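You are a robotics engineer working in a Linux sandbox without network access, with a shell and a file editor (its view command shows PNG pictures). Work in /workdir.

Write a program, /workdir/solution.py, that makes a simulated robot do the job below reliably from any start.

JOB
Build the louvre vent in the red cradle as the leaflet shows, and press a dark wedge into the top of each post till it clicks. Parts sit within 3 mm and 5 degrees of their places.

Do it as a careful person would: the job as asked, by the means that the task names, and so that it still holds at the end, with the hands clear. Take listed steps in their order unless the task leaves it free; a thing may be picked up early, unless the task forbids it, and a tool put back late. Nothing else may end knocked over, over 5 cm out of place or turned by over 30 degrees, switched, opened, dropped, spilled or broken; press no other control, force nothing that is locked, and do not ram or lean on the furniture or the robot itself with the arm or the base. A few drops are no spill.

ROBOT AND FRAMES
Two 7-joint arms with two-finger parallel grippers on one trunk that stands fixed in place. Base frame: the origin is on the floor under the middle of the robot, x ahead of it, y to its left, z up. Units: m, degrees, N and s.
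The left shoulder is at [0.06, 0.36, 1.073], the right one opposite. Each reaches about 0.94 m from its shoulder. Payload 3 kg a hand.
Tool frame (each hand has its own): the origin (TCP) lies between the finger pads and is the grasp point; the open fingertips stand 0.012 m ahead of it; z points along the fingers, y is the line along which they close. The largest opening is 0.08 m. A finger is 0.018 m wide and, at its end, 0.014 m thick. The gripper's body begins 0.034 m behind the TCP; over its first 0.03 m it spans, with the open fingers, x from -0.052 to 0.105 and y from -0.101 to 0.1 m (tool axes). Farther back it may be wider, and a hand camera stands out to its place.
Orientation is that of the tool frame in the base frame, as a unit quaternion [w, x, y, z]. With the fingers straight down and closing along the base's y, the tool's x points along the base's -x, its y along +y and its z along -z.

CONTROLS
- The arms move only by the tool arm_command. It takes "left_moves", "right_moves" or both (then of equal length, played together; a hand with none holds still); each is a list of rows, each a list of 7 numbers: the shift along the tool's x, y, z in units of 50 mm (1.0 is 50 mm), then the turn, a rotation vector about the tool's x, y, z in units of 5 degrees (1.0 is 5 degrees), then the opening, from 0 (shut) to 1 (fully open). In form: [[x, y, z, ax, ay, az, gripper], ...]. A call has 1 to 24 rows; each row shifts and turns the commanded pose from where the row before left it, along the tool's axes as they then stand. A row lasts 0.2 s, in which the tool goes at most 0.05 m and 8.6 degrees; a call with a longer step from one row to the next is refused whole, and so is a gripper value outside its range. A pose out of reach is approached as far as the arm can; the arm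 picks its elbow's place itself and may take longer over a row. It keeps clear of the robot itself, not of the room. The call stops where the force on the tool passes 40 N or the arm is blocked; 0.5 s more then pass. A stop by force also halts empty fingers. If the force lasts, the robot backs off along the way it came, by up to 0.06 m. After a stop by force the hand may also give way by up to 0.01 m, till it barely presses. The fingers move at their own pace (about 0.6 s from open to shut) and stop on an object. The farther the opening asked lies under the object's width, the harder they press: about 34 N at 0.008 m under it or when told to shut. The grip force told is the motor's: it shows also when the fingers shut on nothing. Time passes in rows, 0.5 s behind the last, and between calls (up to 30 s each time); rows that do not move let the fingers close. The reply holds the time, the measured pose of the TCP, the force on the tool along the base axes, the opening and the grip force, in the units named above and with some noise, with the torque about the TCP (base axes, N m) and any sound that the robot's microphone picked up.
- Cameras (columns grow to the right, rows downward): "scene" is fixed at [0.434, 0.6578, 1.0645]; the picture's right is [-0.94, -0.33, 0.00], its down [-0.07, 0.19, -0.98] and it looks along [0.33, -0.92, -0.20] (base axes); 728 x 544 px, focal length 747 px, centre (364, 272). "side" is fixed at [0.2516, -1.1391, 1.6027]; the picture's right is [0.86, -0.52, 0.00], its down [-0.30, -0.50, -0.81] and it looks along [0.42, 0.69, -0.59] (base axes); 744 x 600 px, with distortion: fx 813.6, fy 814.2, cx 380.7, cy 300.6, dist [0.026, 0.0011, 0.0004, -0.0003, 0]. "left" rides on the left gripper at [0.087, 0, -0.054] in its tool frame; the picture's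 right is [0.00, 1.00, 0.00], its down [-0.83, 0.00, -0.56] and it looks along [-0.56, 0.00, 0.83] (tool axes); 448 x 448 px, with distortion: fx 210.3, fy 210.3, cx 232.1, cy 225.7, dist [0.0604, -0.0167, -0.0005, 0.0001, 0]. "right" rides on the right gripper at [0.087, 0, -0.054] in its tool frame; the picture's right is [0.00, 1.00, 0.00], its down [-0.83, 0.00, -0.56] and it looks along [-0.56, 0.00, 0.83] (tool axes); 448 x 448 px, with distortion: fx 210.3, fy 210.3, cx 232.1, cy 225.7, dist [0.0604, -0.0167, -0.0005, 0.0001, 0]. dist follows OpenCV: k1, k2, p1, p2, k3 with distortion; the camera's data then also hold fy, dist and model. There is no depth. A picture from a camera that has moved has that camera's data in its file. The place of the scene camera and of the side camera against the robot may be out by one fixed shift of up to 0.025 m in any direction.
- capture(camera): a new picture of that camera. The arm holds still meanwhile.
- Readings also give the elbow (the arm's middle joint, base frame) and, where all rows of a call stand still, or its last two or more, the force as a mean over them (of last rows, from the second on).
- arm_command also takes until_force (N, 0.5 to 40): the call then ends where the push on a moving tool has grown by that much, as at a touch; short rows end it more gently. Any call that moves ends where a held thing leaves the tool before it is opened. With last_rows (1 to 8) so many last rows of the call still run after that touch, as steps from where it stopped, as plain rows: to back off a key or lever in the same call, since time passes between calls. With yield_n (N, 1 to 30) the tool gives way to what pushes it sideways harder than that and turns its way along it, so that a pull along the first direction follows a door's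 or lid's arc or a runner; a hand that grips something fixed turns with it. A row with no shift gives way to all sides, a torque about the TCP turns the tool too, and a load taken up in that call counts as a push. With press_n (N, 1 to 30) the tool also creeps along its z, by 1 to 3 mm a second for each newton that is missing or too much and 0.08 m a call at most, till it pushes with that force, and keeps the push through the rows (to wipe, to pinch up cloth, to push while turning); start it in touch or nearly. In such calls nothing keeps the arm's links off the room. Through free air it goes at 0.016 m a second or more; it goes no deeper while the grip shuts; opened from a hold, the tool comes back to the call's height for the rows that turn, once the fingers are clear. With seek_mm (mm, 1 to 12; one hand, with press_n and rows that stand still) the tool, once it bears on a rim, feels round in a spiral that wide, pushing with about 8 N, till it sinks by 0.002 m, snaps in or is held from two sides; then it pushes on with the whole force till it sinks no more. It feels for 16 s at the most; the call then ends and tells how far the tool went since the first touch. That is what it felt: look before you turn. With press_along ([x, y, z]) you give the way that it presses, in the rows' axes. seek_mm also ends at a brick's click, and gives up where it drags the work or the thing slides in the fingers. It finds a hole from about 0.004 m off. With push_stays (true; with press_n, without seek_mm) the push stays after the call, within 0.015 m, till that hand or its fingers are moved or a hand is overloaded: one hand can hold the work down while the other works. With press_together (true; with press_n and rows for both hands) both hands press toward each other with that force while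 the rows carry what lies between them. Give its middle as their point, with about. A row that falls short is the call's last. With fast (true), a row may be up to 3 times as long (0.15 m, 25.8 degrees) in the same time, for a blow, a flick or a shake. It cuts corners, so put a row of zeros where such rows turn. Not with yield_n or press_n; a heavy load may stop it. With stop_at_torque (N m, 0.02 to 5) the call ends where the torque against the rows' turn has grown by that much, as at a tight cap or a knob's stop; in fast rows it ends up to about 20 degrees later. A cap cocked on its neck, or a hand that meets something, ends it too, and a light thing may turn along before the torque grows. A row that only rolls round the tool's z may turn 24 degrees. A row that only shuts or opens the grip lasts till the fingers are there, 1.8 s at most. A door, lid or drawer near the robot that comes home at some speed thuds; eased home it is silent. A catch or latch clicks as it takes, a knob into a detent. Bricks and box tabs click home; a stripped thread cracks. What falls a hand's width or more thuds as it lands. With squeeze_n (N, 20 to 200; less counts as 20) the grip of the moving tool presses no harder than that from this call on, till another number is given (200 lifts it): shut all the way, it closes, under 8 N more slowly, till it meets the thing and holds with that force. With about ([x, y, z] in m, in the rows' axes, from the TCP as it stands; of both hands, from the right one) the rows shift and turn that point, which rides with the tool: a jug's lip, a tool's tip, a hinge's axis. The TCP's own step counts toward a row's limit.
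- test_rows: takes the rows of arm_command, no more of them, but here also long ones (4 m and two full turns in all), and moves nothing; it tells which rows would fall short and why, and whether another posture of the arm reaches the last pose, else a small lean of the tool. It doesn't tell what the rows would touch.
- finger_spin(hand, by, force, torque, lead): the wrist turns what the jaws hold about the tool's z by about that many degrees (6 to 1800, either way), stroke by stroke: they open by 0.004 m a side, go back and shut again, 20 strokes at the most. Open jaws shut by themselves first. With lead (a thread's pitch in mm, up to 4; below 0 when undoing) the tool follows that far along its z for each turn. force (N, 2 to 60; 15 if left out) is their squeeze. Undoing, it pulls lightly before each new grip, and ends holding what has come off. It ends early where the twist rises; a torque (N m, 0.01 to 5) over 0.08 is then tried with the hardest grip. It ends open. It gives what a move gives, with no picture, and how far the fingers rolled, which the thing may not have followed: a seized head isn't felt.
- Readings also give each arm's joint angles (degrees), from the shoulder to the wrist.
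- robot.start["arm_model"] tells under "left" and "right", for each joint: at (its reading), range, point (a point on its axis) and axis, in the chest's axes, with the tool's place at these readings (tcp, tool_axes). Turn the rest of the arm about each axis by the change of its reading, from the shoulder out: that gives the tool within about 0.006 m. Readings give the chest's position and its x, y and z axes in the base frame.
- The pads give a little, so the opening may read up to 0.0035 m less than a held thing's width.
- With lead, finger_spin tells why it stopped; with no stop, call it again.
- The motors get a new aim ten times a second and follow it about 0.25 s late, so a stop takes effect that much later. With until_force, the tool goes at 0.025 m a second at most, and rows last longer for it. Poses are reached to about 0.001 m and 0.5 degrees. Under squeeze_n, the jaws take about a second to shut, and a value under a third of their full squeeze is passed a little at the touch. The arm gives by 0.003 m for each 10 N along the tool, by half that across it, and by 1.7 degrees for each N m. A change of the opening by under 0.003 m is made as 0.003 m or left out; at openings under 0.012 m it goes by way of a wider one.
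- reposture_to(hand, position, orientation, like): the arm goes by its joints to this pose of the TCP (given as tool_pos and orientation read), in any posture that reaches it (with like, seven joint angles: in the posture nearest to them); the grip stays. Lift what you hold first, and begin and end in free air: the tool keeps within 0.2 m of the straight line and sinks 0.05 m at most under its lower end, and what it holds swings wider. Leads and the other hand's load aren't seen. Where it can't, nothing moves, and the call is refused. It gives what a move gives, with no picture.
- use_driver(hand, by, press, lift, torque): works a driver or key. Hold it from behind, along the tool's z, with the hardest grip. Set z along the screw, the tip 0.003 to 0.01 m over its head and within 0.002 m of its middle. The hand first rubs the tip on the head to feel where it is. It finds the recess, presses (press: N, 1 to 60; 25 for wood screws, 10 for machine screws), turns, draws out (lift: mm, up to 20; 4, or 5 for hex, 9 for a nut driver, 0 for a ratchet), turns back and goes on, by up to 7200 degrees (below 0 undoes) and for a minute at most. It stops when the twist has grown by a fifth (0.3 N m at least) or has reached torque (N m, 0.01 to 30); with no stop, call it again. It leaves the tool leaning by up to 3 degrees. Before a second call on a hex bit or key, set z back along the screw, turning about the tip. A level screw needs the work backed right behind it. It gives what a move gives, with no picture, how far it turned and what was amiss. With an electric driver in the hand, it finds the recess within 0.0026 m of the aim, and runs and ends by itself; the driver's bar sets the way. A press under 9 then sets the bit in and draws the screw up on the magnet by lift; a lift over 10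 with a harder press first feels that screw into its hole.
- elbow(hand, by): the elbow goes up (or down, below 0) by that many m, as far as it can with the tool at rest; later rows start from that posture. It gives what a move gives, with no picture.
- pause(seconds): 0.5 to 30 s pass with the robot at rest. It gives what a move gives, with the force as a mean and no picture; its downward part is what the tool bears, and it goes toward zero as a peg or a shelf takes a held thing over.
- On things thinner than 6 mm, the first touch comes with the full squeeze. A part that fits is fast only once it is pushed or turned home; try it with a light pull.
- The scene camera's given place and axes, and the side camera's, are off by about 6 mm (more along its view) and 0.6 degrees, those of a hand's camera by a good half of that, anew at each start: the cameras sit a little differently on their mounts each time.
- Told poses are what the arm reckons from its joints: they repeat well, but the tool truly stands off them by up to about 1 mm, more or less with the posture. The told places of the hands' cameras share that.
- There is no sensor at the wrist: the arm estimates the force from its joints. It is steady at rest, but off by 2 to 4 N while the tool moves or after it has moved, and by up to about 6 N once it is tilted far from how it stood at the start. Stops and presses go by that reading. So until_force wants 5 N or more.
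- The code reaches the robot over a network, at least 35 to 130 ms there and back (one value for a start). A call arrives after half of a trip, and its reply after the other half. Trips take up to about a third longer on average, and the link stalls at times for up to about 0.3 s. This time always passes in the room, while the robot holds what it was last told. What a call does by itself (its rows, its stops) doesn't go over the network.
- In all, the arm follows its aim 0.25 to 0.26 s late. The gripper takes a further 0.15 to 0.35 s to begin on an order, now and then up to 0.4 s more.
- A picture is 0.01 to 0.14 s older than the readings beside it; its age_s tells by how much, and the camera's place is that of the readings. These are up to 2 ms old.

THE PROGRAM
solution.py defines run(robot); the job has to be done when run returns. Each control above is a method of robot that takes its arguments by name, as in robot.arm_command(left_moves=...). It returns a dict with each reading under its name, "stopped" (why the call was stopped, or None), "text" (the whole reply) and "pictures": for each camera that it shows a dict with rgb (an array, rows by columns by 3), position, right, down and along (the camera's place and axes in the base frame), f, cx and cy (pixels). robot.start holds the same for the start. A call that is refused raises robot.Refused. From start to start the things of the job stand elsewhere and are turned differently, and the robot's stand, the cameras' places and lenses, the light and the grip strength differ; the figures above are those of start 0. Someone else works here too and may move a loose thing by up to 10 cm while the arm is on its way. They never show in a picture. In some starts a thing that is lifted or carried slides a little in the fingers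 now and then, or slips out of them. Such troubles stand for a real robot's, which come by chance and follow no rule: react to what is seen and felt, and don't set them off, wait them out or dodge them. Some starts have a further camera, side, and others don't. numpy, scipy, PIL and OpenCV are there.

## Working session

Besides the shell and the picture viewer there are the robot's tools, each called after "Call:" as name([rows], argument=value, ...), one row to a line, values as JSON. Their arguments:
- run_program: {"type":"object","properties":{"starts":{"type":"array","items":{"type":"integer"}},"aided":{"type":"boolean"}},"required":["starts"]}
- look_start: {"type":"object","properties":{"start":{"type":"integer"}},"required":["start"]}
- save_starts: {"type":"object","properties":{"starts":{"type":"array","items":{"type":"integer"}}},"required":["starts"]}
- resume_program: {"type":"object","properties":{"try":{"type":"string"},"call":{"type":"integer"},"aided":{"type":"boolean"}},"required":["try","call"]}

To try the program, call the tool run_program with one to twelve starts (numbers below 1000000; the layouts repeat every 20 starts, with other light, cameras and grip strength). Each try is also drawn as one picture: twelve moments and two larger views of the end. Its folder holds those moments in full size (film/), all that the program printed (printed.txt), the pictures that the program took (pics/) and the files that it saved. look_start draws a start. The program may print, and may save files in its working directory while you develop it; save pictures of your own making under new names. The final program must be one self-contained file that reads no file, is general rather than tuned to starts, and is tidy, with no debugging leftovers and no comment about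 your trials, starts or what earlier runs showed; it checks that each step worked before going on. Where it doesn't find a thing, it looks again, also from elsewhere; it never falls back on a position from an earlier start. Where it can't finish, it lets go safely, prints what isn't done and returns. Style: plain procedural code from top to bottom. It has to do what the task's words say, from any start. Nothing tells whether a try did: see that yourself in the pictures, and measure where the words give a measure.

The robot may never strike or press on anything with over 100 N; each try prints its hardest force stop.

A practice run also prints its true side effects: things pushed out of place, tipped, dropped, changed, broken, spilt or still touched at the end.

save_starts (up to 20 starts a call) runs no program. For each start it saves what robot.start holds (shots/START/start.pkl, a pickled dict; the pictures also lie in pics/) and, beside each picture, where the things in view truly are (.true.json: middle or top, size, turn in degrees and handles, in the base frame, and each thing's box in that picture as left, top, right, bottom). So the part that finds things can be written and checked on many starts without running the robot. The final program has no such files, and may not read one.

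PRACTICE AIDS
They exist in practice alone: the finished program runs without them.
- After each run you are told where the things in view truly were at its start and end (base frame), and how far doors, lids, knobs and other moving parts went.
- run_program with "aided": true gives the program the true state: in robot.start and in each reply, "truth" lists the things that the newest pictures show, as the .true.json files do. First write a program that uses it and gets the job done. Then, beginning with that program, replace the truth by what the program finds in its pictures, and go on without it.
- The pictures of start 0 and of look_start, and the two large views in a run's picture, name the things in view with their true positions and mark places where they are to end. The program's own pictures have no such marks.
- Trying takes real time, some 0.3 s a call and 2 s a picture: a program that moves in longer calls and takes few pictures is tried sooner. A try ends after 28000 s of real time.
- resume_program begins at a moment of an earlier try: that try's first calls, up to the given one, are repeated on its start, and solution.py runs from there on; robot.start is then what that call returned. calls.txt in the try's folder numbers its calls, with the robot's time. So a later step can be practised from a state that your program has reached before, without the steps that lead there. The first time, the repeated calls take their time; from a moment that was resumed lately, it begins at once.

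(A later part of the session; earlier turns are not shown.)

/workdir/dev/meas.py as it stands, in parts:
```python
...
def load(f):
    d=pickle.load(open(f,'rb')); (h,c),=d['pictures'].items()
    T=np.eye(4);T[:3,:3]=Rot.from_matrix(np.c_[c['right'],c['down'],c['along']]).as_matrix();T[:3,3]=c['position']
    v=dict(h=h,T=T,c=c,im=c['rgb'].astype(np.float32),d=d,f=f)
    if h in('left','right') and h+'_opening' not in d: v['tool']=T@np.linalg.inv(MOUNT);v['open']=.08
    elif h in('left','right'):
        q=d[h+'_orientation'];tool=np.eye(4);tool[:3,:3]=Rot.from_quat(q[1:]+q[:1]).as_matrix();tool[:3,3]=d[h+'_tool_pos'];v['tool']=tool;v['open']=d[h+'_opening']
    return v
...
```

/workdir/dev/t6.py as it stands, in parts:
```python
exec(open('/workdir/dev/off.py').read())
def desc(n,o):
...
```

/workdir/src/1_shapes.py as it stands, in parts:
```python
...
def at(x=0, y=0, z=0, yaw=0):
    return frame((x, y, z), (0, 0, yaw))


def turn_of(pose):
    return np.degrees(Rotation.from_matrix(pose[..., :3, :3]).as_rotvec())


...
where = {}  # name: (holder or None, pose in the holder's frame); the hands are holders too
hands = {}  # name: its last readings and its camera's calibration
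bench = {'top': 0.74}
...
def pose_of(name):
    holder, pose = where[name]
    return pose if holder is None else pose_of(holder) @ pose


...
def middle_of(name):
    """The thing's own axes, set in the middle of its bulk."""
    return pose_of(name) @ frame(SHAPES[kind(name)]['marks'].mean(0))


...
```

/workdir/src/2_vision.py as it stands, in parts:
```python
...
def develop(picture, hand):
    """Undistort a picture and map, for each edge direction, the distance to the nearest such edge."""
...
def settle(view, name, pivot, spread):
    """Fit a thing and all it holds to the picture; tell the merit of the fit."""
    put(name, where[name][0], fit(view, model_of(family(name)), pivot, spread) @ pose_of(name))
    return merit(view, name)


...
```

```bash
cd /workdir; head -48 runs/007_start1/printed.txt | cut -c1-200; ls runs/007_start1 | tr '\n' ' '
```

```text
    travel 1 right [ 0.66 -0.3   1.12] q [4.1, 8.0, 1.7, 100.9, -0.2, 71.2, 5.8] est [ 0.575 71.197  5.579]
   look 2 right t=1 faint 30
     calibrate True [-0.0020 -0.0021 -0.0106|0.0 0.0 0.1] [-0.28999233 -0.08885002  4.76891851]
    travel 3 left [0.66 0.2  1.12] q [13.8, 11.3, 1.2, 96.7, -0.2, 72.1, 15.1] est [ 0.591 72.153 14.894]
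   look 4 left t=3 faint 23
     calibrate True [0.0006 0.0018 -0.0086|-0.0 -0.0 -0.1] [-0.26761675 -0.10868311  4.85940742]
     discover cradle right 0.85 [0.7044 -0.2492 0.7391|-0.0 -0.1 134.1]
     discover cradle left 0.68 [0.7001 -0.2466 0.7404|-0.0 0.1 133.9]
     discover rack right 0.32 [1.2612 -0.6403 0.7401|-0.0 0.0 -24.7]
     discover rack left 0.64 [0.7213 0.0735 0.7395|-0.1 -0.1 -92.1]
     discover leaflet right 0.89 [0.9450 -0.2101 0.7401|-0.1 0.0 -81.4]
     discover leaflet left 0.60 [1.2174 -0.2165 0.7409|0.0 -0.0 12.0]
     discover top rail right 0.88 [0.7710 -0.6190 0.7479|9.1 0.0 -17.5]
     discover top rail left 0.35 [1.2389 0.7363 0.7422|-1.1 3.0 40.1]
     discover bottom rail right 0.91 [0.7417 -0.4902 0.7503|-1.9 0.2 -7.1]
     discover bottom rail left 0.35 [1.3105 0.8787 0.7388|2.1 -2.4 40.5]
     fit rack        0.64 (e0.64 c0.75 L1391) d [-0.  -0.1  0.1] mm [ 0.  -0.1 -0.1] deg
PICK 4 t=3 bottom rail right w44 lean 0 x0 open 0.066 [0.7417 -0.4902 0.7503|-1.9 0.2 -7.1]
    travel 5 left [0.47 0.45 1.08] q [0.6, -23.0, -12.0, 140.8, -5.3, 61.9, -7.9] est [  0.395  61.714 -12.288]
    travel 6 right [ 0.742 -0.489  0.904] q [-6.7, 36.1, -4.5, 91.5, 1.1, 52.8, -4.0] est [ 0.608 52.673 -2.077]
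   look 7 right t=14 faint 25
     fit bottom rail 0.93 (e0.94 c0.85 L1210) d [-0.3 -0.6 -3.7] mm [ 0.8 -0.6  0. ] deg
     discover bottom rail right 0.90 [0.7400 -0.4912 0.7488|-3.5 0.2 -7.0]
   look 9 right t=16 faint 25
     fit bottom rail 0.95 (e0.96 c0.90 L1453) d [-0.2  0.6  2.1] mm [0.9 0.4 0.1] deg
    follow 11 right err [ 0.1 -0.2  0.2] [ 0.1  0.  -0. ] F [-1.2  0.5  0.5] o 0.066 
    fingers right 0 -> 0.0437 43.9 [-1.   0.5  0.4]
INSERT 13 t=22 bottom rail ('cradle', 0)
    travel 14 right [ 0.654 -0.298  0.916] q [12.2, 19.4, -6.4, 117.1, 2.8, 43.3, 49.9] est [ 0.51  43.361 51.966]
   look 15 right t=25 faint 25
     fit bottom rail 0.91 (e0.92 c0.86 L1223) d [ 0.4  0.8 -0.3] mm [-0.1 -0.  -0.1] deg
     fit cradle      0.93 (e0.96 c0.58 L855) d [-2.6 -2.7 -3.6] mm [0.  0.1 0. ] deg
     discover cradle right 0.89 [0.7159 -0.2563 0.7344|-0.1 -0.1 134.2]
    travel 16 right [ 0.708 -0.25   0.803] q [13.7, 40.2, -4.2, 101.6, 4.3, 38.1, 53.2] est [ 0.572 38.018 56.011]
    follow 18 right err [ 0.3 -0.5 17.4] [ 0.  -0.1 -0.2] F [-1.3  0.3 -0.3] o 0.0437 stopped in row 4 (right hand): the force on the tool changed by as much as was asked; the 
    travel 20 right [ 0.657 -0.299  0.916] q [11.7, 20.3, -6.2, 115.6, 3.4, 44.4, 49.0] est [ 0.516 44.294 51.186]
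   look 21 right t=32 faint 24
     fit bottom rail 0.92 (e0.93 c0.90 L1213) d [-0.6 -0.4 -0.3] mm [0.1 0.  0. ] deg
     fit cradle      0.96 (e0.97 c0.60 L848) d [-1.8  0.4 -1. ] mm [-0.1  0.1 -0.1] deg
     discover cradle right 0.95 [0.7099 -0.2517 0.7348|-0.1 -0.1 134.1]
    travel 22 right [ 0.709 -0.251  0.802] q [13.6, 40.5, -4.4, 101.3, 4.4, 38.2, 53.0] est [ 0.574 38.293 55.966]
    follow 24 right err [ 0.5 -0.2 18.9] [ 0.2 -0.2 -0.1] F [ 0.2 -0.2 -0.3] o 0.0437 stopped in row 3 (right hand): the force on the tool changed by as much as was asked; the 
    feel stopped in row 5 (right hand): it sank and bears again, or is held from two sides; the commanded pose is now the measured one 0, 1.0731]
chest axes: [[1.0, 0.0, 0.0], [0.0, 1.0, 0.0], [0.0, 0.0, 1.0]]
stopped in row 5 (right hand): it sank and bears again, or is held from two sides; the commanded pose is now the measured one
    travel 27 right [ 0.658 -0.299  0.916] q [12.3, 20.2, -6.7, 115.8, 3.0, 43.7, 49.6] est [ 0.515 43.63  51.891]
   look 28 right t=45 faint 25
     fit bottom rail 0.93 (e0.94 c0.90 L1249) d [ 0.8 -0.1  0.3] mm [ 0.1 -1.8  0.1] deg
calls.txt film film.png pic002.pkl pic004.pkl pic007.pkl pic009.pkl pic015.pkl pic021.pkl pic028.pkl pic035.pkl pics printed.txt solution.py state001.pkl state003.pkl state006.pkl state008.pkl state014.pkl state020.pkl state027.pkl state034.pkl v002.jpg v004.jpg v007.jpg v009.jpg v015.jpg v021.jpg v028.jpg v035.jpg 
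```

View /workdir/runs/007_start1/v021.jpg

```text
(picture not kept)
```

```bash
cd /workdir; cat >> dev/off.py <<'E'
def replay(run,n):
    w,h,b,c=pickle.load(open(f'{run}/state{n-1:03d}.pkl','rb'));where.clear();where.update(w);hands.clear();hands.update(h);bench.update(b)
    pic,hand=pickle.load(open(f'{run}/pic{n:03d}.pkl','rb'));return develop(pic,hand)
def fmt(P): return '[%.4f %.4f %.4f|%s]' % (*P[:3, 3], ' '.join('%.1f' % a for a in turn_of(P)))
E
cat > dev/t7.py <<'E'
exec(open('/workdir/dev/off.py').read())
run='/workdir/runs/007_start1'
for g in('log',1,1.5,2.2):
    print('gamma',g)
    def retone(v):
        rgb=np.maximum(np.exp(v['tone']/130)-40,0)
        if g!='log': v['tone']=np.float32(120*(rgb/120)**g/g)
        return v
    for n,name in((7,'bottom rail'),(9,'bottom rail'),(15,'cradle'),(21,'cradle'),(15,'bottom rail')):
        v=retone(replay(run,n))
        if name=='cradle': where[name]=None,at(.703,-.249,.74,134)
        for i in range(3): w=settle(v,name,middle_of(name),(.003,.003,.003,2,2,2) if name!='cradle' else (.003,.003,.003,.2,.2,1))
        print('  ',n,name,round(w,2),fmt(pose_of(name)) if where[name][0] is None else fmt(where[name][1]))
E
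python3 dev/t7.py
```

```text
gamma log
   7 bottom rail 0.93 [0.7415 -0.4905 0.7466|-0.5 -0.4 -7.0]
   9 bottom rail 0.95 [0.7413 -0.4897 0.7487|-0.1 -0.0 -7.0]
   15 cradle 0.91 [0.7103 -0.2500 0.7338|-0.2 -0.2 134.1]
   21 cradle 0.94 [0.7069 -0.2478 0.7338|-0.1 -0.2 134.1]
   15 bottom rail 0.91 [0.0003 0.0009 0.0257|0.2 180.0 -0.3]
gamma 1
   7 bottom rail 0.93 [0.7415 -0.4906 0.7467|-0.6 -0.4 -7.0]
   9 bottom rail 0.95 [0.7413 -0.4897 0.7488|-0.1 -0.1 -7.0]
   15 cradle 0.93 [0.7081 -0.2496 0.7360|0.0 0.3 134.2]
   21 cradle 0.94 [0.7045 -0.2471 0.7359|0.1 0.2 134.1]
   15 bottom rail 0.91 [0.0004 0.0009 0.0255|0.2 179.9 -0.2]
gamma 1.5
   7 bottom rail 0.92 [0.7414 -0.4906 0.7471|-0.6 -0.3 -7.0]
   9 bottom rail 0.95 [0.7413 -0.4897 0.7489|-0.1 -0.1 -7.0]
   15 cradle 0.93 [0.7077 -0.2499 0.7368|0.2 0.4 134.2]
   21 cradle 0.97 [0.7066 -0.2505 0.7375|0.1 0.5 134.1]
   15 bottom rail 0.93 [0.0004 0.0009 0.0254|0.2 179.9 -0.4]
gamma 2.2
   7 bottom rail 0.9 [0.7411 -0.4909 0.7459|-1.5 -1.2 -7.1]
   9 bottom rail 0.94 [0.7414 -0.4897 0.7490|-0.1 -0.1 -6.9]
   15 cradle 0.97 [0.7053 -0.2488 0.7382|0.2 0.6 134.2]
   21 cradle 0.97 [0.7058 -0.2504 0.7381|0.1 0.6 134.1]
   15 bottom rail 0.94 [0.0003 0.0010 0.0254|0.2 179.9 -0.8]
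```

```bash
cd /workdir; ls; ls runs; cat build.sh; wc -l src/*; cat src/1_shapes.py
```

```text
build.sh
dev
dump.py
pics
runs
shots
solution.py
src
start0
002_start4
003_start0
004_start1
005_start1
007_start1
#!/bin/bash
cd /workdir; cat src/[1-9]_*.py > solution.py
[ "$1" = final ] || cat dev/debug.py >> solution.py
python3 -c "exec(open('/workdir/solution.py').read())" && wc -l solution.py
  265 src/1_shapes.py
  272 src/2_vision.py
  164 src/3_plan.py
  109 src/4_move.py
  328 src/5_job.py
 1138 total
"""Build the louvre vent in the red cradle and wedge its posts.

Things are found by fitting their edges to pictures from the hand cameras. Each part is
carried from seat to seat, by way of a free seat or the other hand where one grip won't do.
Poses are 4 x 4 matrices, lengths are in metres and angles in degrees.
"""
import itertools

import cv2
import numpy as np
from numpy.linalg import inv, norm
from scipy.spatial.transform import Rotation


class Trouble(Exception):
    """A step did not work."""


# ---------------------------------------------------------------- geometry

def frame(shift=(0, 0, 0), turn=(0, 0, 0)):
    """Pose (or poses) from a shift and a rotation vector."""
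    shift, turn = np.broadcast_arrays(np.asarray(shift, float), np.asarray(turn, float))
    pose = np.zeros(shift.shape[:-1] + (4, 4))
    pose[..., :3, :3] = Rotation.from_rotvec(np.radians(turn)).as_matrix()
    pose[..., :3, 3] = shift
    pose[..., 3, 3] = 1
    return pose


def at(x=0, y=0, z=0, yaw=0):
    return frame((x, y, z), (0, 0, yaw))


def turn_of(pose):
    return np.degrees(Rotation.from_matrix(pose[..., :3, :3]).as_rotvec())


def moved(pose, points):
    return points @ pose[:3, :3].T + pose[:3, 3]


def unit(vectors):
    return vectors / (norm(vectors, axis=-1, keepdims=True) + 1e-12)


def dot(a, b):
    return (a * b).sum(-1, keepdims=True)


def aimed(point, direction):
    """A pose at the point with its z along the direction."""
    pose = frame(point)
    pose[:3, :3] = Rotation.align_vectors([direction], [(0, 0, 1)])[0].as_matrix()
    return pose


def block(length, width, bottom, top, x=0, y=0):
    """A block is the matrix that maps the cube from -1 to 1 onto it."""
    return at(x, y, (bottom + top) / 2) @ np.diag([length / 2, width / 2, (top - bottom) / 2, 1])


def heights(blocks):
    """Lowest and highest z of each block."""
    half = abs(blocks[..., 2, :3]).sum(-1)
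    return blocks[..., 2, 3] - half, blocks[..., 2, 3] + half


def clearance(bodies, obstacles):
    """Least gap between each body (a set of blocks) and the obstacles; below 0 they overlap."""
    least = np.full(len(bodies), 0.05)
    own, other = bodies[:, :, None], obstacles[None, None]
    spans = abs(own[..., :3, :3]).sum(-1) + abs(other[..., :3, :3]).sum(-1)
    body, i, j = np.nonzero((abs(own[..., :3, 3] - other[..., :3, 3]) < spans + 0.05).all(-1))
    a, b = bodies[body, i], obstacles[j]
    sides = np.concatenate([a[:, :3, :3], b[:, :3, :3]], 2)
    edges = unit(sides.transpose(0, 2, 1))
    crossed = np.cross(edges[:, :3, None], edges[:, None, 3:]).reshape(-1, 9, 3)
    axes = unit(np.concatenate([edges, crossed + 1e-6], 1))
    apart = abs(axes @ (a - b)[:, :3, 3:])[..., 0] - abs(axes @ sides).sum(-1)
    np.minimum.at(least, body, apart.max(1))
    return least


def hidden(eye, points, blocks):
    """Which points lie behind a block, seen from the eye."""
    size = norm(blocks[:, :3, :3], axis=1)
    axes = blocks[:, :3, :3] / size[:, None]
    start = (eye - blocks[:, None, :3, 3]) @ axes
    ray = (points - eye) @ axes + 1e-12
    a, b = (-size[:, None] + 0.0003 - start) / ray, (size[:, None] - 0.0003 - start) / ray
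    enter, leave = np.minimum(a, b).max(2), np.maximum(a, b).min(2)
    return ((enter < leave) & (enter < 1) & (leave > 0)).any(0)


# ---------------------------------------------------------------- the things of the job
# Each shape has its origin in the middle of its foot, with x along a rail.

CORNERS = np.array([[1, 1], [-1, 1], [-1, -1], [1, -1]]) / 2


def ring(length, width, z, pose=np.eye(4)):
    corners = moved(pose, np.c_[CORNERS * (length, width), [z] * 4])
    return [(corners[i], corners[i - 1]) for i in range(4)]


def uprights(length, width, bottom, top):
    return [((x, y, bottom), (x, y, top)) for x, y in CORNERS * (length, width)]


def cage(length, width, bottom, top):
    return ring(length, width, bottom) + ring(length, width, top) + uprights(length, width, bottom, top)


def marks_of(edges):
    """Closely spaced marks on the edges, and the run of edge that each stands for."""
    marks, runs = [], []
    for a, b in np.array(edges, float):
        count = max(1, round(norm(b - a) / 0.002))
        marks += [a + (b - a) * (i + 0.5) / count for i in range(count)]
        runs += [(b - a) / count] * count
    return np.array(marks), np.array(runs)


def shape(edges, blocks, colours):
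    """Marks on the edges, blocks for the bulk, and coloured spots on the blocks' faces."""
    marks, runs = marks_of(edges)
    spots, tints = [], []
    for body, colour in zip(blocks, colours):
        cells = np.clip(norm(body[:3, :3], axis=0) // 0.005, 1, 8)
        for axis, side in itertools.product(range(3), (-1, 1)):
            grid = [[side] if k == axis else (np.arange(n) * 2 + 1) / n - 1 for k, n in enumerate(cells)]
            face = moved(body, np.array(list(itertools.product(*grid))))
            spots += list(face)
            tints += [list(COLOURS).index(colour)] * len(face)
    return {'marks': marks, 'runs': runs, 'blocks': np.array(blocks), 'spots': np.array(spots), 'tints': np.array(tints)}


# Log red/green, log blue/green and log brightness, each less that of the bench's green; then their spreads.
COLOURS = {
    'red': ((1.00, 0.10, -0.20), (0.16, 0.07, 0.40)),
    'white': ((0.24, 0.12, 0.25), (0.06, 0.05, 0.40)),
    'grey': ((0.20, 0.16, -0.30), (0.05, 0.04, 0.40)),
    'walnut': ((0.44, -0.01, -0.60), (0.07, 0.06, 0.30)),
    'beech': ((0.50, -0.05, 0.00), (0.06, 0.05, 0.35)),
    'pale': ((0.36, -0.08, -0.10), (0.05, 0.05, 0.40)),
}

SLOTS = [at(0.034 * i, yaw=45) for i in range(-2, 3)]
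MORTISES = [at(-0.113), at(0.113)]
RACK_SLOTS = [at(0.044 * i, 0.04, yaw=45) for i in range(-2, 3)]
RACK_MORTISES = [at(-0.09, -0.04), at(0.09, -0.04)]
RACK_NOTCHES = [at(-0.025, -0.04), at(0.025, -0.04)]
LEAN = frame(turn=(-27, 0, 0))


def holes(length, width, z, poses):
    return [edge for pose in poses for edge in ring(length, width, z, pose)]


SHAPES = {
    'cradle': shape(
        cage(0.31, 0.12, 0, 0.02) + ring(0.308, 0.084, 0.03) + ring(0.308, 0.084, 0.02)[1::2] + ring(0.272, 0.045, 0.02),
        [block(0.31, 0.12, 0, 0.02)] + [block(0.308, 0.0185, 0.02, 0.0295, y=y) for y in (-0.0327, 0.0327)]
        + [block(0.017, 0.047, 0.02, 0.0295, x=x) for x in (-0.1455, 0.1455)],
        ['white'] + ['red'] * 4),
    'rack': shape(
        ring(0.236, 0.136, 0.029) + uprights(0.236, 0.136, 0.009, 0.029) + ring(0.24, 0.14, 0)
        + holes(0.0412, 0.007, 0.0285, RACK_SLOTS) + holes(0.0148, 0.0227, 0.0285, RACK_MORTISES)
        + holes(0.0052, 0.021, 0.0285, RACK_NOTCHES),
        [block(0.236, 0.136, 0, 0.0285)], ['grey']),
    'bottom rail': shape(
        cage(0.27, 0.044, 0, 0.026) + holes(0.04, 0.0061, 0.0247, SLOTS) + holes(0.0144, 0.0218, 0.0247, MORTISES),
        [block(0.27, 0.044, 0, 0.0247)], ['walnut']),
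    'top rail': shape(
        cage(0.27, 0.044, 0, 0.02) + holes(0.0406, 0.0066, 0.02, SLOTS) + holes(0.0144, 0.0224, 0.02, MORTISES),
        [block(0.27, 0.044, 0, 0.02)], ['beech']),
    'slat': shape(cage(0.04, 0.006, 0.0004, 0.1096), [block(0.04, 0.006, 0, 0.11)], ['pale']),
    'post': shape(
        cage(0.026, 0.044, 0.017, 0.097) + ring(0.0132, 0.0212, 0.0004) + uprights(0.014, 0.022, 0, 0.017)
        + ring(0.0132, 0.0212, 0.1206)[::2] + uprights(0.014, 0.022, 0.097, 0.121)
        + uprights(0.0044, 0.022, 0.107, 0.121),
        [block(0.026, 0.044, 0.017, 0.097), block(0.014, 0.022, 0, 0.12)], ['beech', 'beech']),
    'wedge': shape(
        ring(0.0066, 0.02, 0.032) + ring(0.0024, 0.02, 0)
        + [((x * 0.0024, y * 0.02, 0), (x * 0.0066, y * 0.02, 0.032)) for x, y in CORNERS],
        [block(0.0026, 0.02, 0, 0.016), block(0.0046, 0.02, 0.016, 0.032)], ['walnut', 'walnut']),
    'leaflet': shape(
        ring(0.42, 0.297, 0, LEAN @ at(z=0.1485) @ frame(turn=(90, 0, 0))),
        [LEAN @ block(0.42, 0.002, 0, 0.297, y=0.001)], ['white']),
}

# For a holder and a kind of part: the seats, and how deep the part goes in.
SEATS = {
    ('cradle', 'bottom rail'): ([at(z=0.02)], 0.010),
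    ('bottom rail', 'slat'): ([at(z=0.010) @ hole for hole in SLOTS], 0.016),
    ('bottom rail', 'post'): ([at(z=0.009) @ hole for hole in MORTISES], 0.017),
    ('bottom rail', 'top rail'): ([at(z=0.106)], 0.024),
    ('top rail', 'wedge'): ([at(z=0.010) @ hole for hole in MORTISES], 0.014),
    ('rack', 'slat'): ([at(z=0.009) @ hole for hole in RACK_SLOTS], 0.020),
    ('rack', 'post'): ([at(z=0.012) @ hole for hole in RACK_MORTISES], 0.017),
    ('rack', 'wedge'): ([at(z=0.017) @ hole for hole in RACK_NOTCHES], 0.012),
}

# The ways in which a part can lie loose; all else stands as it is drawn.
RESTS = {'post': [(0, 90, 0), (90, 0, 0)], 'slat': [(90, 0, 0)], 'wedge': [(0, 90, 0)]}

# Both fingers in the tool frame, for each opening in millimetres, and the rest of the hand.
FINGER = np.array([block(0.018, 0.014, -0.0065, 0.012, y=0.007), block(0.022, 0.022, -0.036, -0.023, y=0.015),
                   frame((0, 0.0175, -0.0145), (32, 0, 0)) @ block(0.02, 0.008, -0.012, 0.012)])
FINGERS = [np.concatenate([at(yaw=yaw) @ at(y=opening / 2000) @ FINGER for yaw in (0, 180)]) for opening in range(84)]
HAND_BLOCKS = np.array([
    block(0.05, 0.206, -0.06, -0.035), block(0.064, 0.206, -0.13, -0.06),
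    block(0.028, 0.06, -0.10, -0.06, x=-0.042), block(0.12, 0.12, -0.27, -0.12),
    block(0.05, 0.02, -0.11, -0.06, x=0.055), block(0.048, 0.04, -0.088, -0.042, x=0.094)])

# The outlines of the black pads as a hand's camera sees them, with the fingers fully open.
PAD_EDGES = np.array([
    ((0.009, 0.041, 0.0092), (0.009, 0.0483, 0.0092)), ((0.009, 0.0488, -0.0038), (0.009, 0.0488, 0.0083)),
    ((0.008, 0.0488, -0.0047), (-0.0086, 0.0486, -0.0047)), ((-0.0096, 0.0415, -0.0047), (-0.0096, 0.0483, -0.0047)),
    ((0.009, 0.0539, -0.0038), (0.009, 0.0539, 0.0083))])


# ---------------------------------------------------------------- where things are

where = {}  # name: (holder or None, pose in the holder's frame); the hands are holders too
hands = {}  # name: its last readings and its camera's calibration
bench = {'top': 0.74}


def kind(name):
    return name.rstrip(' 12345')


def pose_of(name):
    holder, pose = where[name]
    return pose if holder is None else pose_of(holder) @ pose


def root_of(name):
    holder = where[name][0]
    return name if holder is None else root_of(holder)


def family(name):
    """The thing and all that it holds."""
    return [name] + [member for other in where if where[other][0] == name for member in family(other)]


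def put(name, holder, pose):
    where[name] = holder, pose if holder is None else inv(pose_of(holder)) @ pose


def middle_of(name):
    """The thing's own axes, set in the middle of its bulk."""
    return pose_of(name) @ frame(SHAPES[kind(name)]['marks'].mean(0))


def blocks_of(names):
    blocks = [pose_of(name) @ SHAPES[kind(name)]['blocks'] for name in names if name not in hands]
    return np.concatenate(blocks + [np.zeros((0, 4, 4))])


def hand_blocks(hand):
    return pose_of(hand) @ np.concatenate([FINGERS[max(0, round(hands[hand]['opening'] * 1000))], HAND_BLOCKS])
```

```bash
cd /workdir; cat src/2_vision.py
```

```text
# ---------------------------------------------------------------- fitting shapes to pictures

DIRECTIONS = 12
dice = np.random.default_rng(0)


def develop(picture, hand):
    """Undistort a picture and map, for each edge direction, the distance to the nearest such edge."""
    lens = np.array([[picture['f'], 0, picture['cx'] - 0.5],
                     [0, picture.get('fy', picture['f']), picture['cy'] - 0.5], [0, 0, 1]])
    size = picture['rgb'].shape[1::-1]
    maps = cv2.initUndistortRectifyMap(lens, np.array(picture.get('dist', [0.0] * 5)), None, lens, size, cv2.CV_32FC1)
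    rgb = cv2.remap(picture['rgb'].astype(np.float32), *maps, cv2.INTER_CUBIC, borderMode=cv2.BORDER_REPLICATE)
    valid = (maps[0] > 3) & (maps[0] < size[0] - 4) & (maps[1] > 3) & (maps[1] < size[1] - 4)
    rgb = np.maximum(rgb, 0)
    tone = 130 * np.log(cv2.GaussianBlur(rgb, (0, 0), 0.7) + 40)
    dx, dy = cv2.Sobel(tone, cv2.CV_32F, 1, 0), cv2.Sobel(tone, cv2.CV_32F, 0, 1)
    strength = np.sqrt((dx * dx + dy * dy).mean(2))
    angle = 0.5 * np.arctan2(2 * (dx * dy).sum(2), (dx * dx - dy * dy).sum(2))
    faint = max(12.0, 2.4 * float(np.median(strength)))
    ridges = cv2.Canny(np.int16(strength * np.cos(angle)), np.int16(strength * np.sin(angle)),
                       0.8 * faint, 1.2 * faint, L2gradient=True) > 0
    distance = np.full((DIRECTIONS, size[1], size[0]), 99, np.float32)
    for k in range(DIRECTIONS):
        alike = ridges & valid & (np.cos(2 * angle - 2 * np.pi * k / DIRECTIONS) > 0.8)
        distance[k][valid] = cv2.distanceTransform(np.uint8(~alike), cv2.DIST_L2, 3)[valid]
    level = np.log(cv2.GaussianBlur(rgb, (0, 0), 1.0) + 4)
    tint = np.dstack([level[..., 0] - level[..., 1], level[..., 2] - level[..., 1], level.mean(2)])
    camera = frame(picture['position'])
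    camera[:3, :3] = Rotation.from_matrix(np.c_[picture['right'], picture['down'], picture['along']]).as_matrix()
    camera = camera @ hands[hand]['mount']
    hands[hand]['eye'] = inv(pose_of(hand)) @ camera
    return {'hand': hand, 'camera': camera, 'lens': lens, 'valid': valid, 'tone': tone,
            'faint': faint, 'distance': distance, 'tint': tint - hands[hand]['green'],
            'screens': np.concatenate([hand_blocks(h)[:8 if h == hand else None] for h in hands])}


def pixels(view, points, poses=np.eye(4)):
    """Columns and rows of points, for one or many poses of them."""
    matrix = view['lens'] @ (inv(view['camera']) @ poses)[..., :3, :]
    spot = matrix @ np.c_[points, np.ones(len(points))].T
    return spot[..., :2, :] / np.maximum(spot[..., 2:, :], 0.002)


def cells(view, spot):
    rows, columns = view['valid'].shape
    return (np.clip(spot[..., 1, :] + 0.5, 0, rows - 1).astype(int),
            np.clip(spot[..., 0, :] + 0.5, 0, columns - 1).astype(int))


def in_sight(view, points, screens):
    seen = view['valid'][cells(view, pixels(view, points))]
    seen[seen] = ~hidden(view['camera'][:3, 3], points[seen], screens)
    return seen


def model_of(names):
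    """The shapes of these things as one, in the base frame, with all that can hide it."""
    parts = [(pose_of(name), SHAPES[kind(name)]) for name in names]
    return {'marks': np.concatenate([moved(pose, s['marks']) for pose, s in parts]),
            'runs': np.concatenate([s['runs'] @ pose[:3, :3].T for pose, s in parts]),
            'spots': np.concatenate([moved(pose, s['spots']) for pose, s in parts]),
            'tints': np.concatenate([s['tints'] for _, s in parts]),
            'blocks': blocks_of(names), 'others': blocks_of(name for name in where if name not in names)}


def screens_for(view, model, shift):
    return np.concatenate([shift @ model['blocks'], model['others'], view['screens']])


def outline(view, model, shift):
    """The visible marks of the shifted model, their normals in the picture and their lengths in pixels."""
    marks, runs = moved(shift, model['marks']), model['runs'] @ shift[:3, :3].T
    seen = in_sight(view, marks, screens_for(view, model, shift))
    along = (pixels(view, marks[seen] + runs[seen]) - pixels(view, marks[seen])).T
    return marks[seen], unit(along[:, ::-1] * (1, -1)), np.minimum(norm(along, axis=1), 4)


def direction_of(normals):
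    return np.round(np.arctan2(normals[..., 1], normals[..., 0]) * DIRECTIONS / np.pi).astype(int) % DIRECTIONS


def likeness(tint, colour):
    """From 0 to 1, how much tints look like the colour (or colours) with this number."""
    middle, spread = np.array(list(COLOURS.values()))[colour].swapaxes(0, -2)
    return np.exp(-0.5 * (((tint - middle) / spread) ** 2).sum(-1) / 2)


def edge_support(view, model, shift):
    """The share of the model's visible edges that the picture bears out, and their length in pixels."""
    marks, normals, lengths = outline(view, model, shift)
    off = view['distance'][(direction_of(normals), *cells(view, pixels(view, marks)))]
    return lengths @ (off < 1.2) / (lengths.sum() + 10), lengths.sum()


def colour_support(view, model, shift):
    spots = moved(shift, model['spots'])
    seen = in_sight(view, spots, screens_for(view, model, shift))
    alike = likeness(view['tint'][cells(view, pixels(view, spots[seen]))], model['tints'][seen])
    return (alike > 0.3).sum() / (len(alike) + 1)


def shifts(pivot, spread, steps):
    """Motions about the pivot; a step of 1 is the spread along or about that axis of the pivot."""
    amounts = steps * spread
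    return pivot @ frame(amounts[..., :3], amounts[..., 3:]) @ inv(pivot)


def slopes(view, marks, normals, pivot, spread):
    """How far each mark moves across its edge, in pixels, for a step of 1 in each of the six ways."""
    change = pixels(view, marks, shifts(pivot, spread, np.eye(6) * 0.01)) - pixels(view, marks)
    return (change * normals.T).sum(1).T * 100


def search(view, model, pivot, spread):
    """Coarse to fine random search, along many lines at once, for the steps that fit the edges best."""
    steps = dice.normal(size=(3000, 1, 6)) * dice.uniform(0.5, 1.3, (3000, 1, 1))
    best, reach = np.zeros(6), None
    while reach is None or reach > 0.7:
        shift = shifts(pivot, spread, best)
        marks, normals, lengths = outline(view, model, shift)
        if lengths.sum() < 10:
            break
        some = np.searchsorted(np.cumsum(lengths), (np.arange(160) + 0.5) * lengths.sum() / 160)
        marks, normals = moved(inv(shift), marks[some]), normals[some]
        slope = slopes(view, marks, normals, pivot, spread)
        stiffness = slope.T @ slope / len(slope)
        if reach is None:
            reach = 1.2
            while np.linalg.det(np.eye(6) + stiffness / reach ** 2) > 60 ** 2:
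                reach *= 1.2
        steps[-1, 0] = 0
        spots = pixels(view, marks, shifts(pivot, spread, steps.reshape(-1, 6)))
        off = view['distance'][(direction_of(normals), *cells(view, spots))]
        score = (1 / (1 + (off / reach) ** 2)).mean(1).reshape(len(steps), -1) - 0.003 * (steps ** 2).sum(2)
        lines = np.argsort(-score.max(1))[:min(128, max(8, len(steps) // 2))]
        good = steps[lines, score.argmax(1)[lines]]
        best, reach = good[0], reach * 0.65
        jitter = dice.normal(size=(len(good), 1600 // len(good), 6))
        jitter[:, -1] = 0
        steps = good[:, None] + jitter @ np.linalg.cholesky(inv(4 * np.eye(6) + stiffness / reach ** 2)).T
    return best


def polish(view, model, pivot, spread, steps):
    """Robust least squares on the edges found within a few pixels, to a fraction of a pixel."""
    for reach in (3.0, 2.0, 1.5):
        marks, normals, lengths = outline(view, model, shifts(pivot, spread, steps))
        if lengths.sum() < 10:
            break
        across = np.arange(-reach - 1, reach + 1.1, 0.5)
        line = pixels(view, marks).T[:, None] + across[:, None] * normals[:, None]
        profile = sum(cv2.remap(view['tone'], np.float32(line + k * normals[:, None, ::-1] * (1, -1)), None,
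                                cv2.INTER_CUBIC, borderMode=cv2.BORDER_REPLICATE) for k in (-1, 0, 1))
        rise = norm(profile[:, 2:] - profile[:, :-2], axis=2) * 1.54 / view['faint']
        before, peak, after = rise[:, :-2], rise[:, 1:-1], rise[:, 2:]
        merit = np.sqrt(peak) * (peak >= before) * (peak > after) * np.exp(-0.5 * (across[2:-2] / reach) ** 2)
        i = np.arange(len(marks)), merit.argmax(1)
        off = across[2:-2][i[1]] + 0.25 * (before - after)[i] / np.minimum((before - 2 * peak + after)[i], -1e-6)
        trust = lengths / 4 * np.clip(peak[i] / 2 - 0.3, 0, 1) * (merit[i] > 0)
        slope, change = slopes(view, marks, normals, pivot, spread), np.zeros(6)
        for _ in range(6):
            weight = trust / (1 + ((slope @ change - off) / (0.45 * reach)) ** 2) ** 2
            change = np.linalg.solve(slope.T * weight @ slope + np.eye(6), slope.T * weight @ off - steps)
        steps = steps + change
    return steps


def fit(view, model, pivot, spread):
    """The motion that lays the model on the picture."""
    spread = np.array(spread, float)
    return shifts(pivot, spread, polish(view, model, pivot, spread, search(view, model, pivot, spread)))


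def calibrate(view):
    """Correct the camera's place on the hand by the open fingers, and learn how it shows the bench's green."""
    hand, tool, nothing = view['hand'], pose_of(view['hand']), np.zeros((0, 4, 4))
    marks, runs = marks_of(np.concatenate([PAD_EDGES, PAD_EDGES * (1, -1, 1)]))
    pads = {'marks': moved(tool, marks), 'runs': runs @ tool[:3, :3].T, 'blocks': nothing, 'others': nothing}
    bare = dict(view, screens=nothing)
    fits = [fit(bare, pads, view['camera'], (0.003, 0.003, 0.005, 0.2, 0.2, 0.3)) for _ in range(3)]
    share, shift = max(((edge_support(bare, pads, shift)[0], shift) for shift in fits), key=lambda pair: pair[0])
    if share < 0.7:
        return False
    tints = view['tint'][view['valid']]
    redness = np.maximum(tints[:, 0], tints[:, 1] - 0.1)
    green = np.median(tints[redness < np.percentile(redness, 20)], axis=0)
    hands[hand]['mount'] = hands[hand]['mount'] @ inv(view['camera']) @ inv(shift) @ view['camera']
    hands[hand]['green'] = hands[hand]['green'] + green
    view['camera'], view['tint'] = inv(shift) @ view['camera'], view['tint'] - green
    return True


def guesses(view, name, rest, near):
    """A few likely poses of a thing that rests on the bench in this way, from its colours and upper edges."""
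    where[name] = None, frame(turn=rest)
    where[name] = None, at(z=bench['top'] - heights(blocks_of([name]))[0].min()) @ pose_of(name)
    model, sky, eye = model_of(family(name)), np.array([0, 0, 50.0]), view['camera'][:3, 3]

    def uppermost(points, count):
        return dice.choice(np.nonzero(~hidden(sky, points, model['blocks']) & hidden(
            sky, points - (0, 0, 0.002), model['blocks'] @ np.diag([1.05, 1.05, 1.05, 1])))[0], count)

    some, few = uppermost(model['spots'], 50), uppermost(model['marks'], 70)
    spots, tints, marks, runs = model['spots'][some], model['tints'][some], model['marks'][few], model['runs'][few]
    alike = np.array([likeness(view['tint'], colour) * view['valid'] for colour in range(len(COLOURS))])
    colour = (np.bincount(tints, minlength=len(COLOURS)) ** 2 / (alike.sum((1, 2)) + 1000)).argmax()
    seeds = dice.choice(alike[0].size, 40000, p=unit(alike[colour].ravel() + 1e-9) ** 2)
    rows, columns = np.unravel_index(seeds, alike[0].shape)
    rays = np.c_[columns, rows, np.ones(len(seeds))] @ (view['camera'][:3, :3] @ inv(view['lens'])).T
    anchors = spots[dice.choice(np.nonzero(tints == colour)[0], len(seeds))]
    points = eye + rays * (anchors[:, 2:] - eye[2]) / np.minimum(rays[:, 2:], -1e-3)
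    keep = np.nonzero((points[:, 0] > 0.45) & (points[:, 0] < 1.2) & (abs(points[:, 1]) < 0.9))[0][:12000]
    keep = keep[~hidden(eye, points[keep], np.concatenate([model['others'], view['screens']]))]
    poses = frame(points[keep], dice.uniform(-180, 180, (len(keep), 1)) * (0, 0, 1)) @ frame(-anchors[keep])
    if near is not None:
        placed = poses @ pose_of(name)
        poses = poses[(norm(placed[:, :2, 3] - near[:2, 3], axis=1) < 0.16) & (norm(turn_of(inv(near) @ placed), axis=1) < 80)]
    if not len(poses):
        return []
    size = norm(marks[:, :2], axis=1).max()
    for reach in (4.0, 2.5, 1.5):
        spot = pixels(view, marks, poses)
        along = pixels(view, marks + runs, poses) - spot
        normals = np.stack([along[:, 1], -along[:, 0]], -1)
        off = view['distance'][(direction_of(normals), *cells(view, spot))]
        match = np.log(0.1 + alike[(tints, *cells(view, pixels(view, spots, poses)))]).mean(1)
        score = (1 / (1 + (off / reach) ** 2)).mean(1) * np.exp(match)
        good, order = [], np.argsort(-score)
        while len(order) and len(good) < reach ** 2 * 4:
            good.append(poses[order[0]])
            order = order[norm(poses[order, :2] @ (size, 0, 0, 1) - good[-1][:2] @ (size, 0, 0, 1), axis=1)
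                          + norm(poses[order, :2, 3] - good[-1][:2, 3], axis=1) > 0.3 * size]
        nudge = dice.normal(size=(60, 3)) * reach * 0.0012
        nudge[0] = 0
        poses = (np.array(good)[:, None] @ frame(nudge * (1, 1, 0), nudge * (0, 0, 60 / size))).reshape(-1, 4, 4)
    return [pose @ pose_of(name) for pose in good]


def merit(view, name):
    """How well the picture bears out a thing and all it holds: near 1 is sure, under 0.5 is doubtful."""
    model = model_of(family(name))
    share, length = edge_support(view, model, np.eye(4))
    return share * min(1, 0.4 + colour_support(view, model, np.eye(4))) * length / (length + 10)


def settle(view, name, pivot, spread):
    """Fit a thing and all it holds to the picture; tell the merit of the fit."""
    put(name, where[name][0], fit(view, model_of(family(name)), pivot, spread) @ pose_of(name))
    return merit(view, name)


def discover(view, name, near=None):
    """The best fit of a thing on the bench, anywhere or near a pose: its merit and its pose."""
    best = 0, np.eye(4)
    level = kind(name) in ('cradle', 'rack', 'leaflet')
    for rest in RESTS.get(kind(name), [(0, 0, 0)]):
        for pose in guesses(view, name, rest, near):
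            where[name] = None, pose
            if level:
                spread = (0.005, 0.005, 0.003, 0.3, 0.3, 2)
                pivot = middle_of(name)
            else:
                spread = (0.004, 0.004, 0.015, 6, 6, 4)
                pivot = aimed(middle_of(name)[:3, 3], middle_of(name)[:3, 3] - view['camera'][:3, 3])
            worth = settle(view, name, pivot, spread)
            others = blocks_of(other for other in where if other not in family(name))
            if worth > best[0] and clearance(blocks_of([name])[None], others)[0] > -0.008:
                best = worth, pose_of(name)
    return best
```

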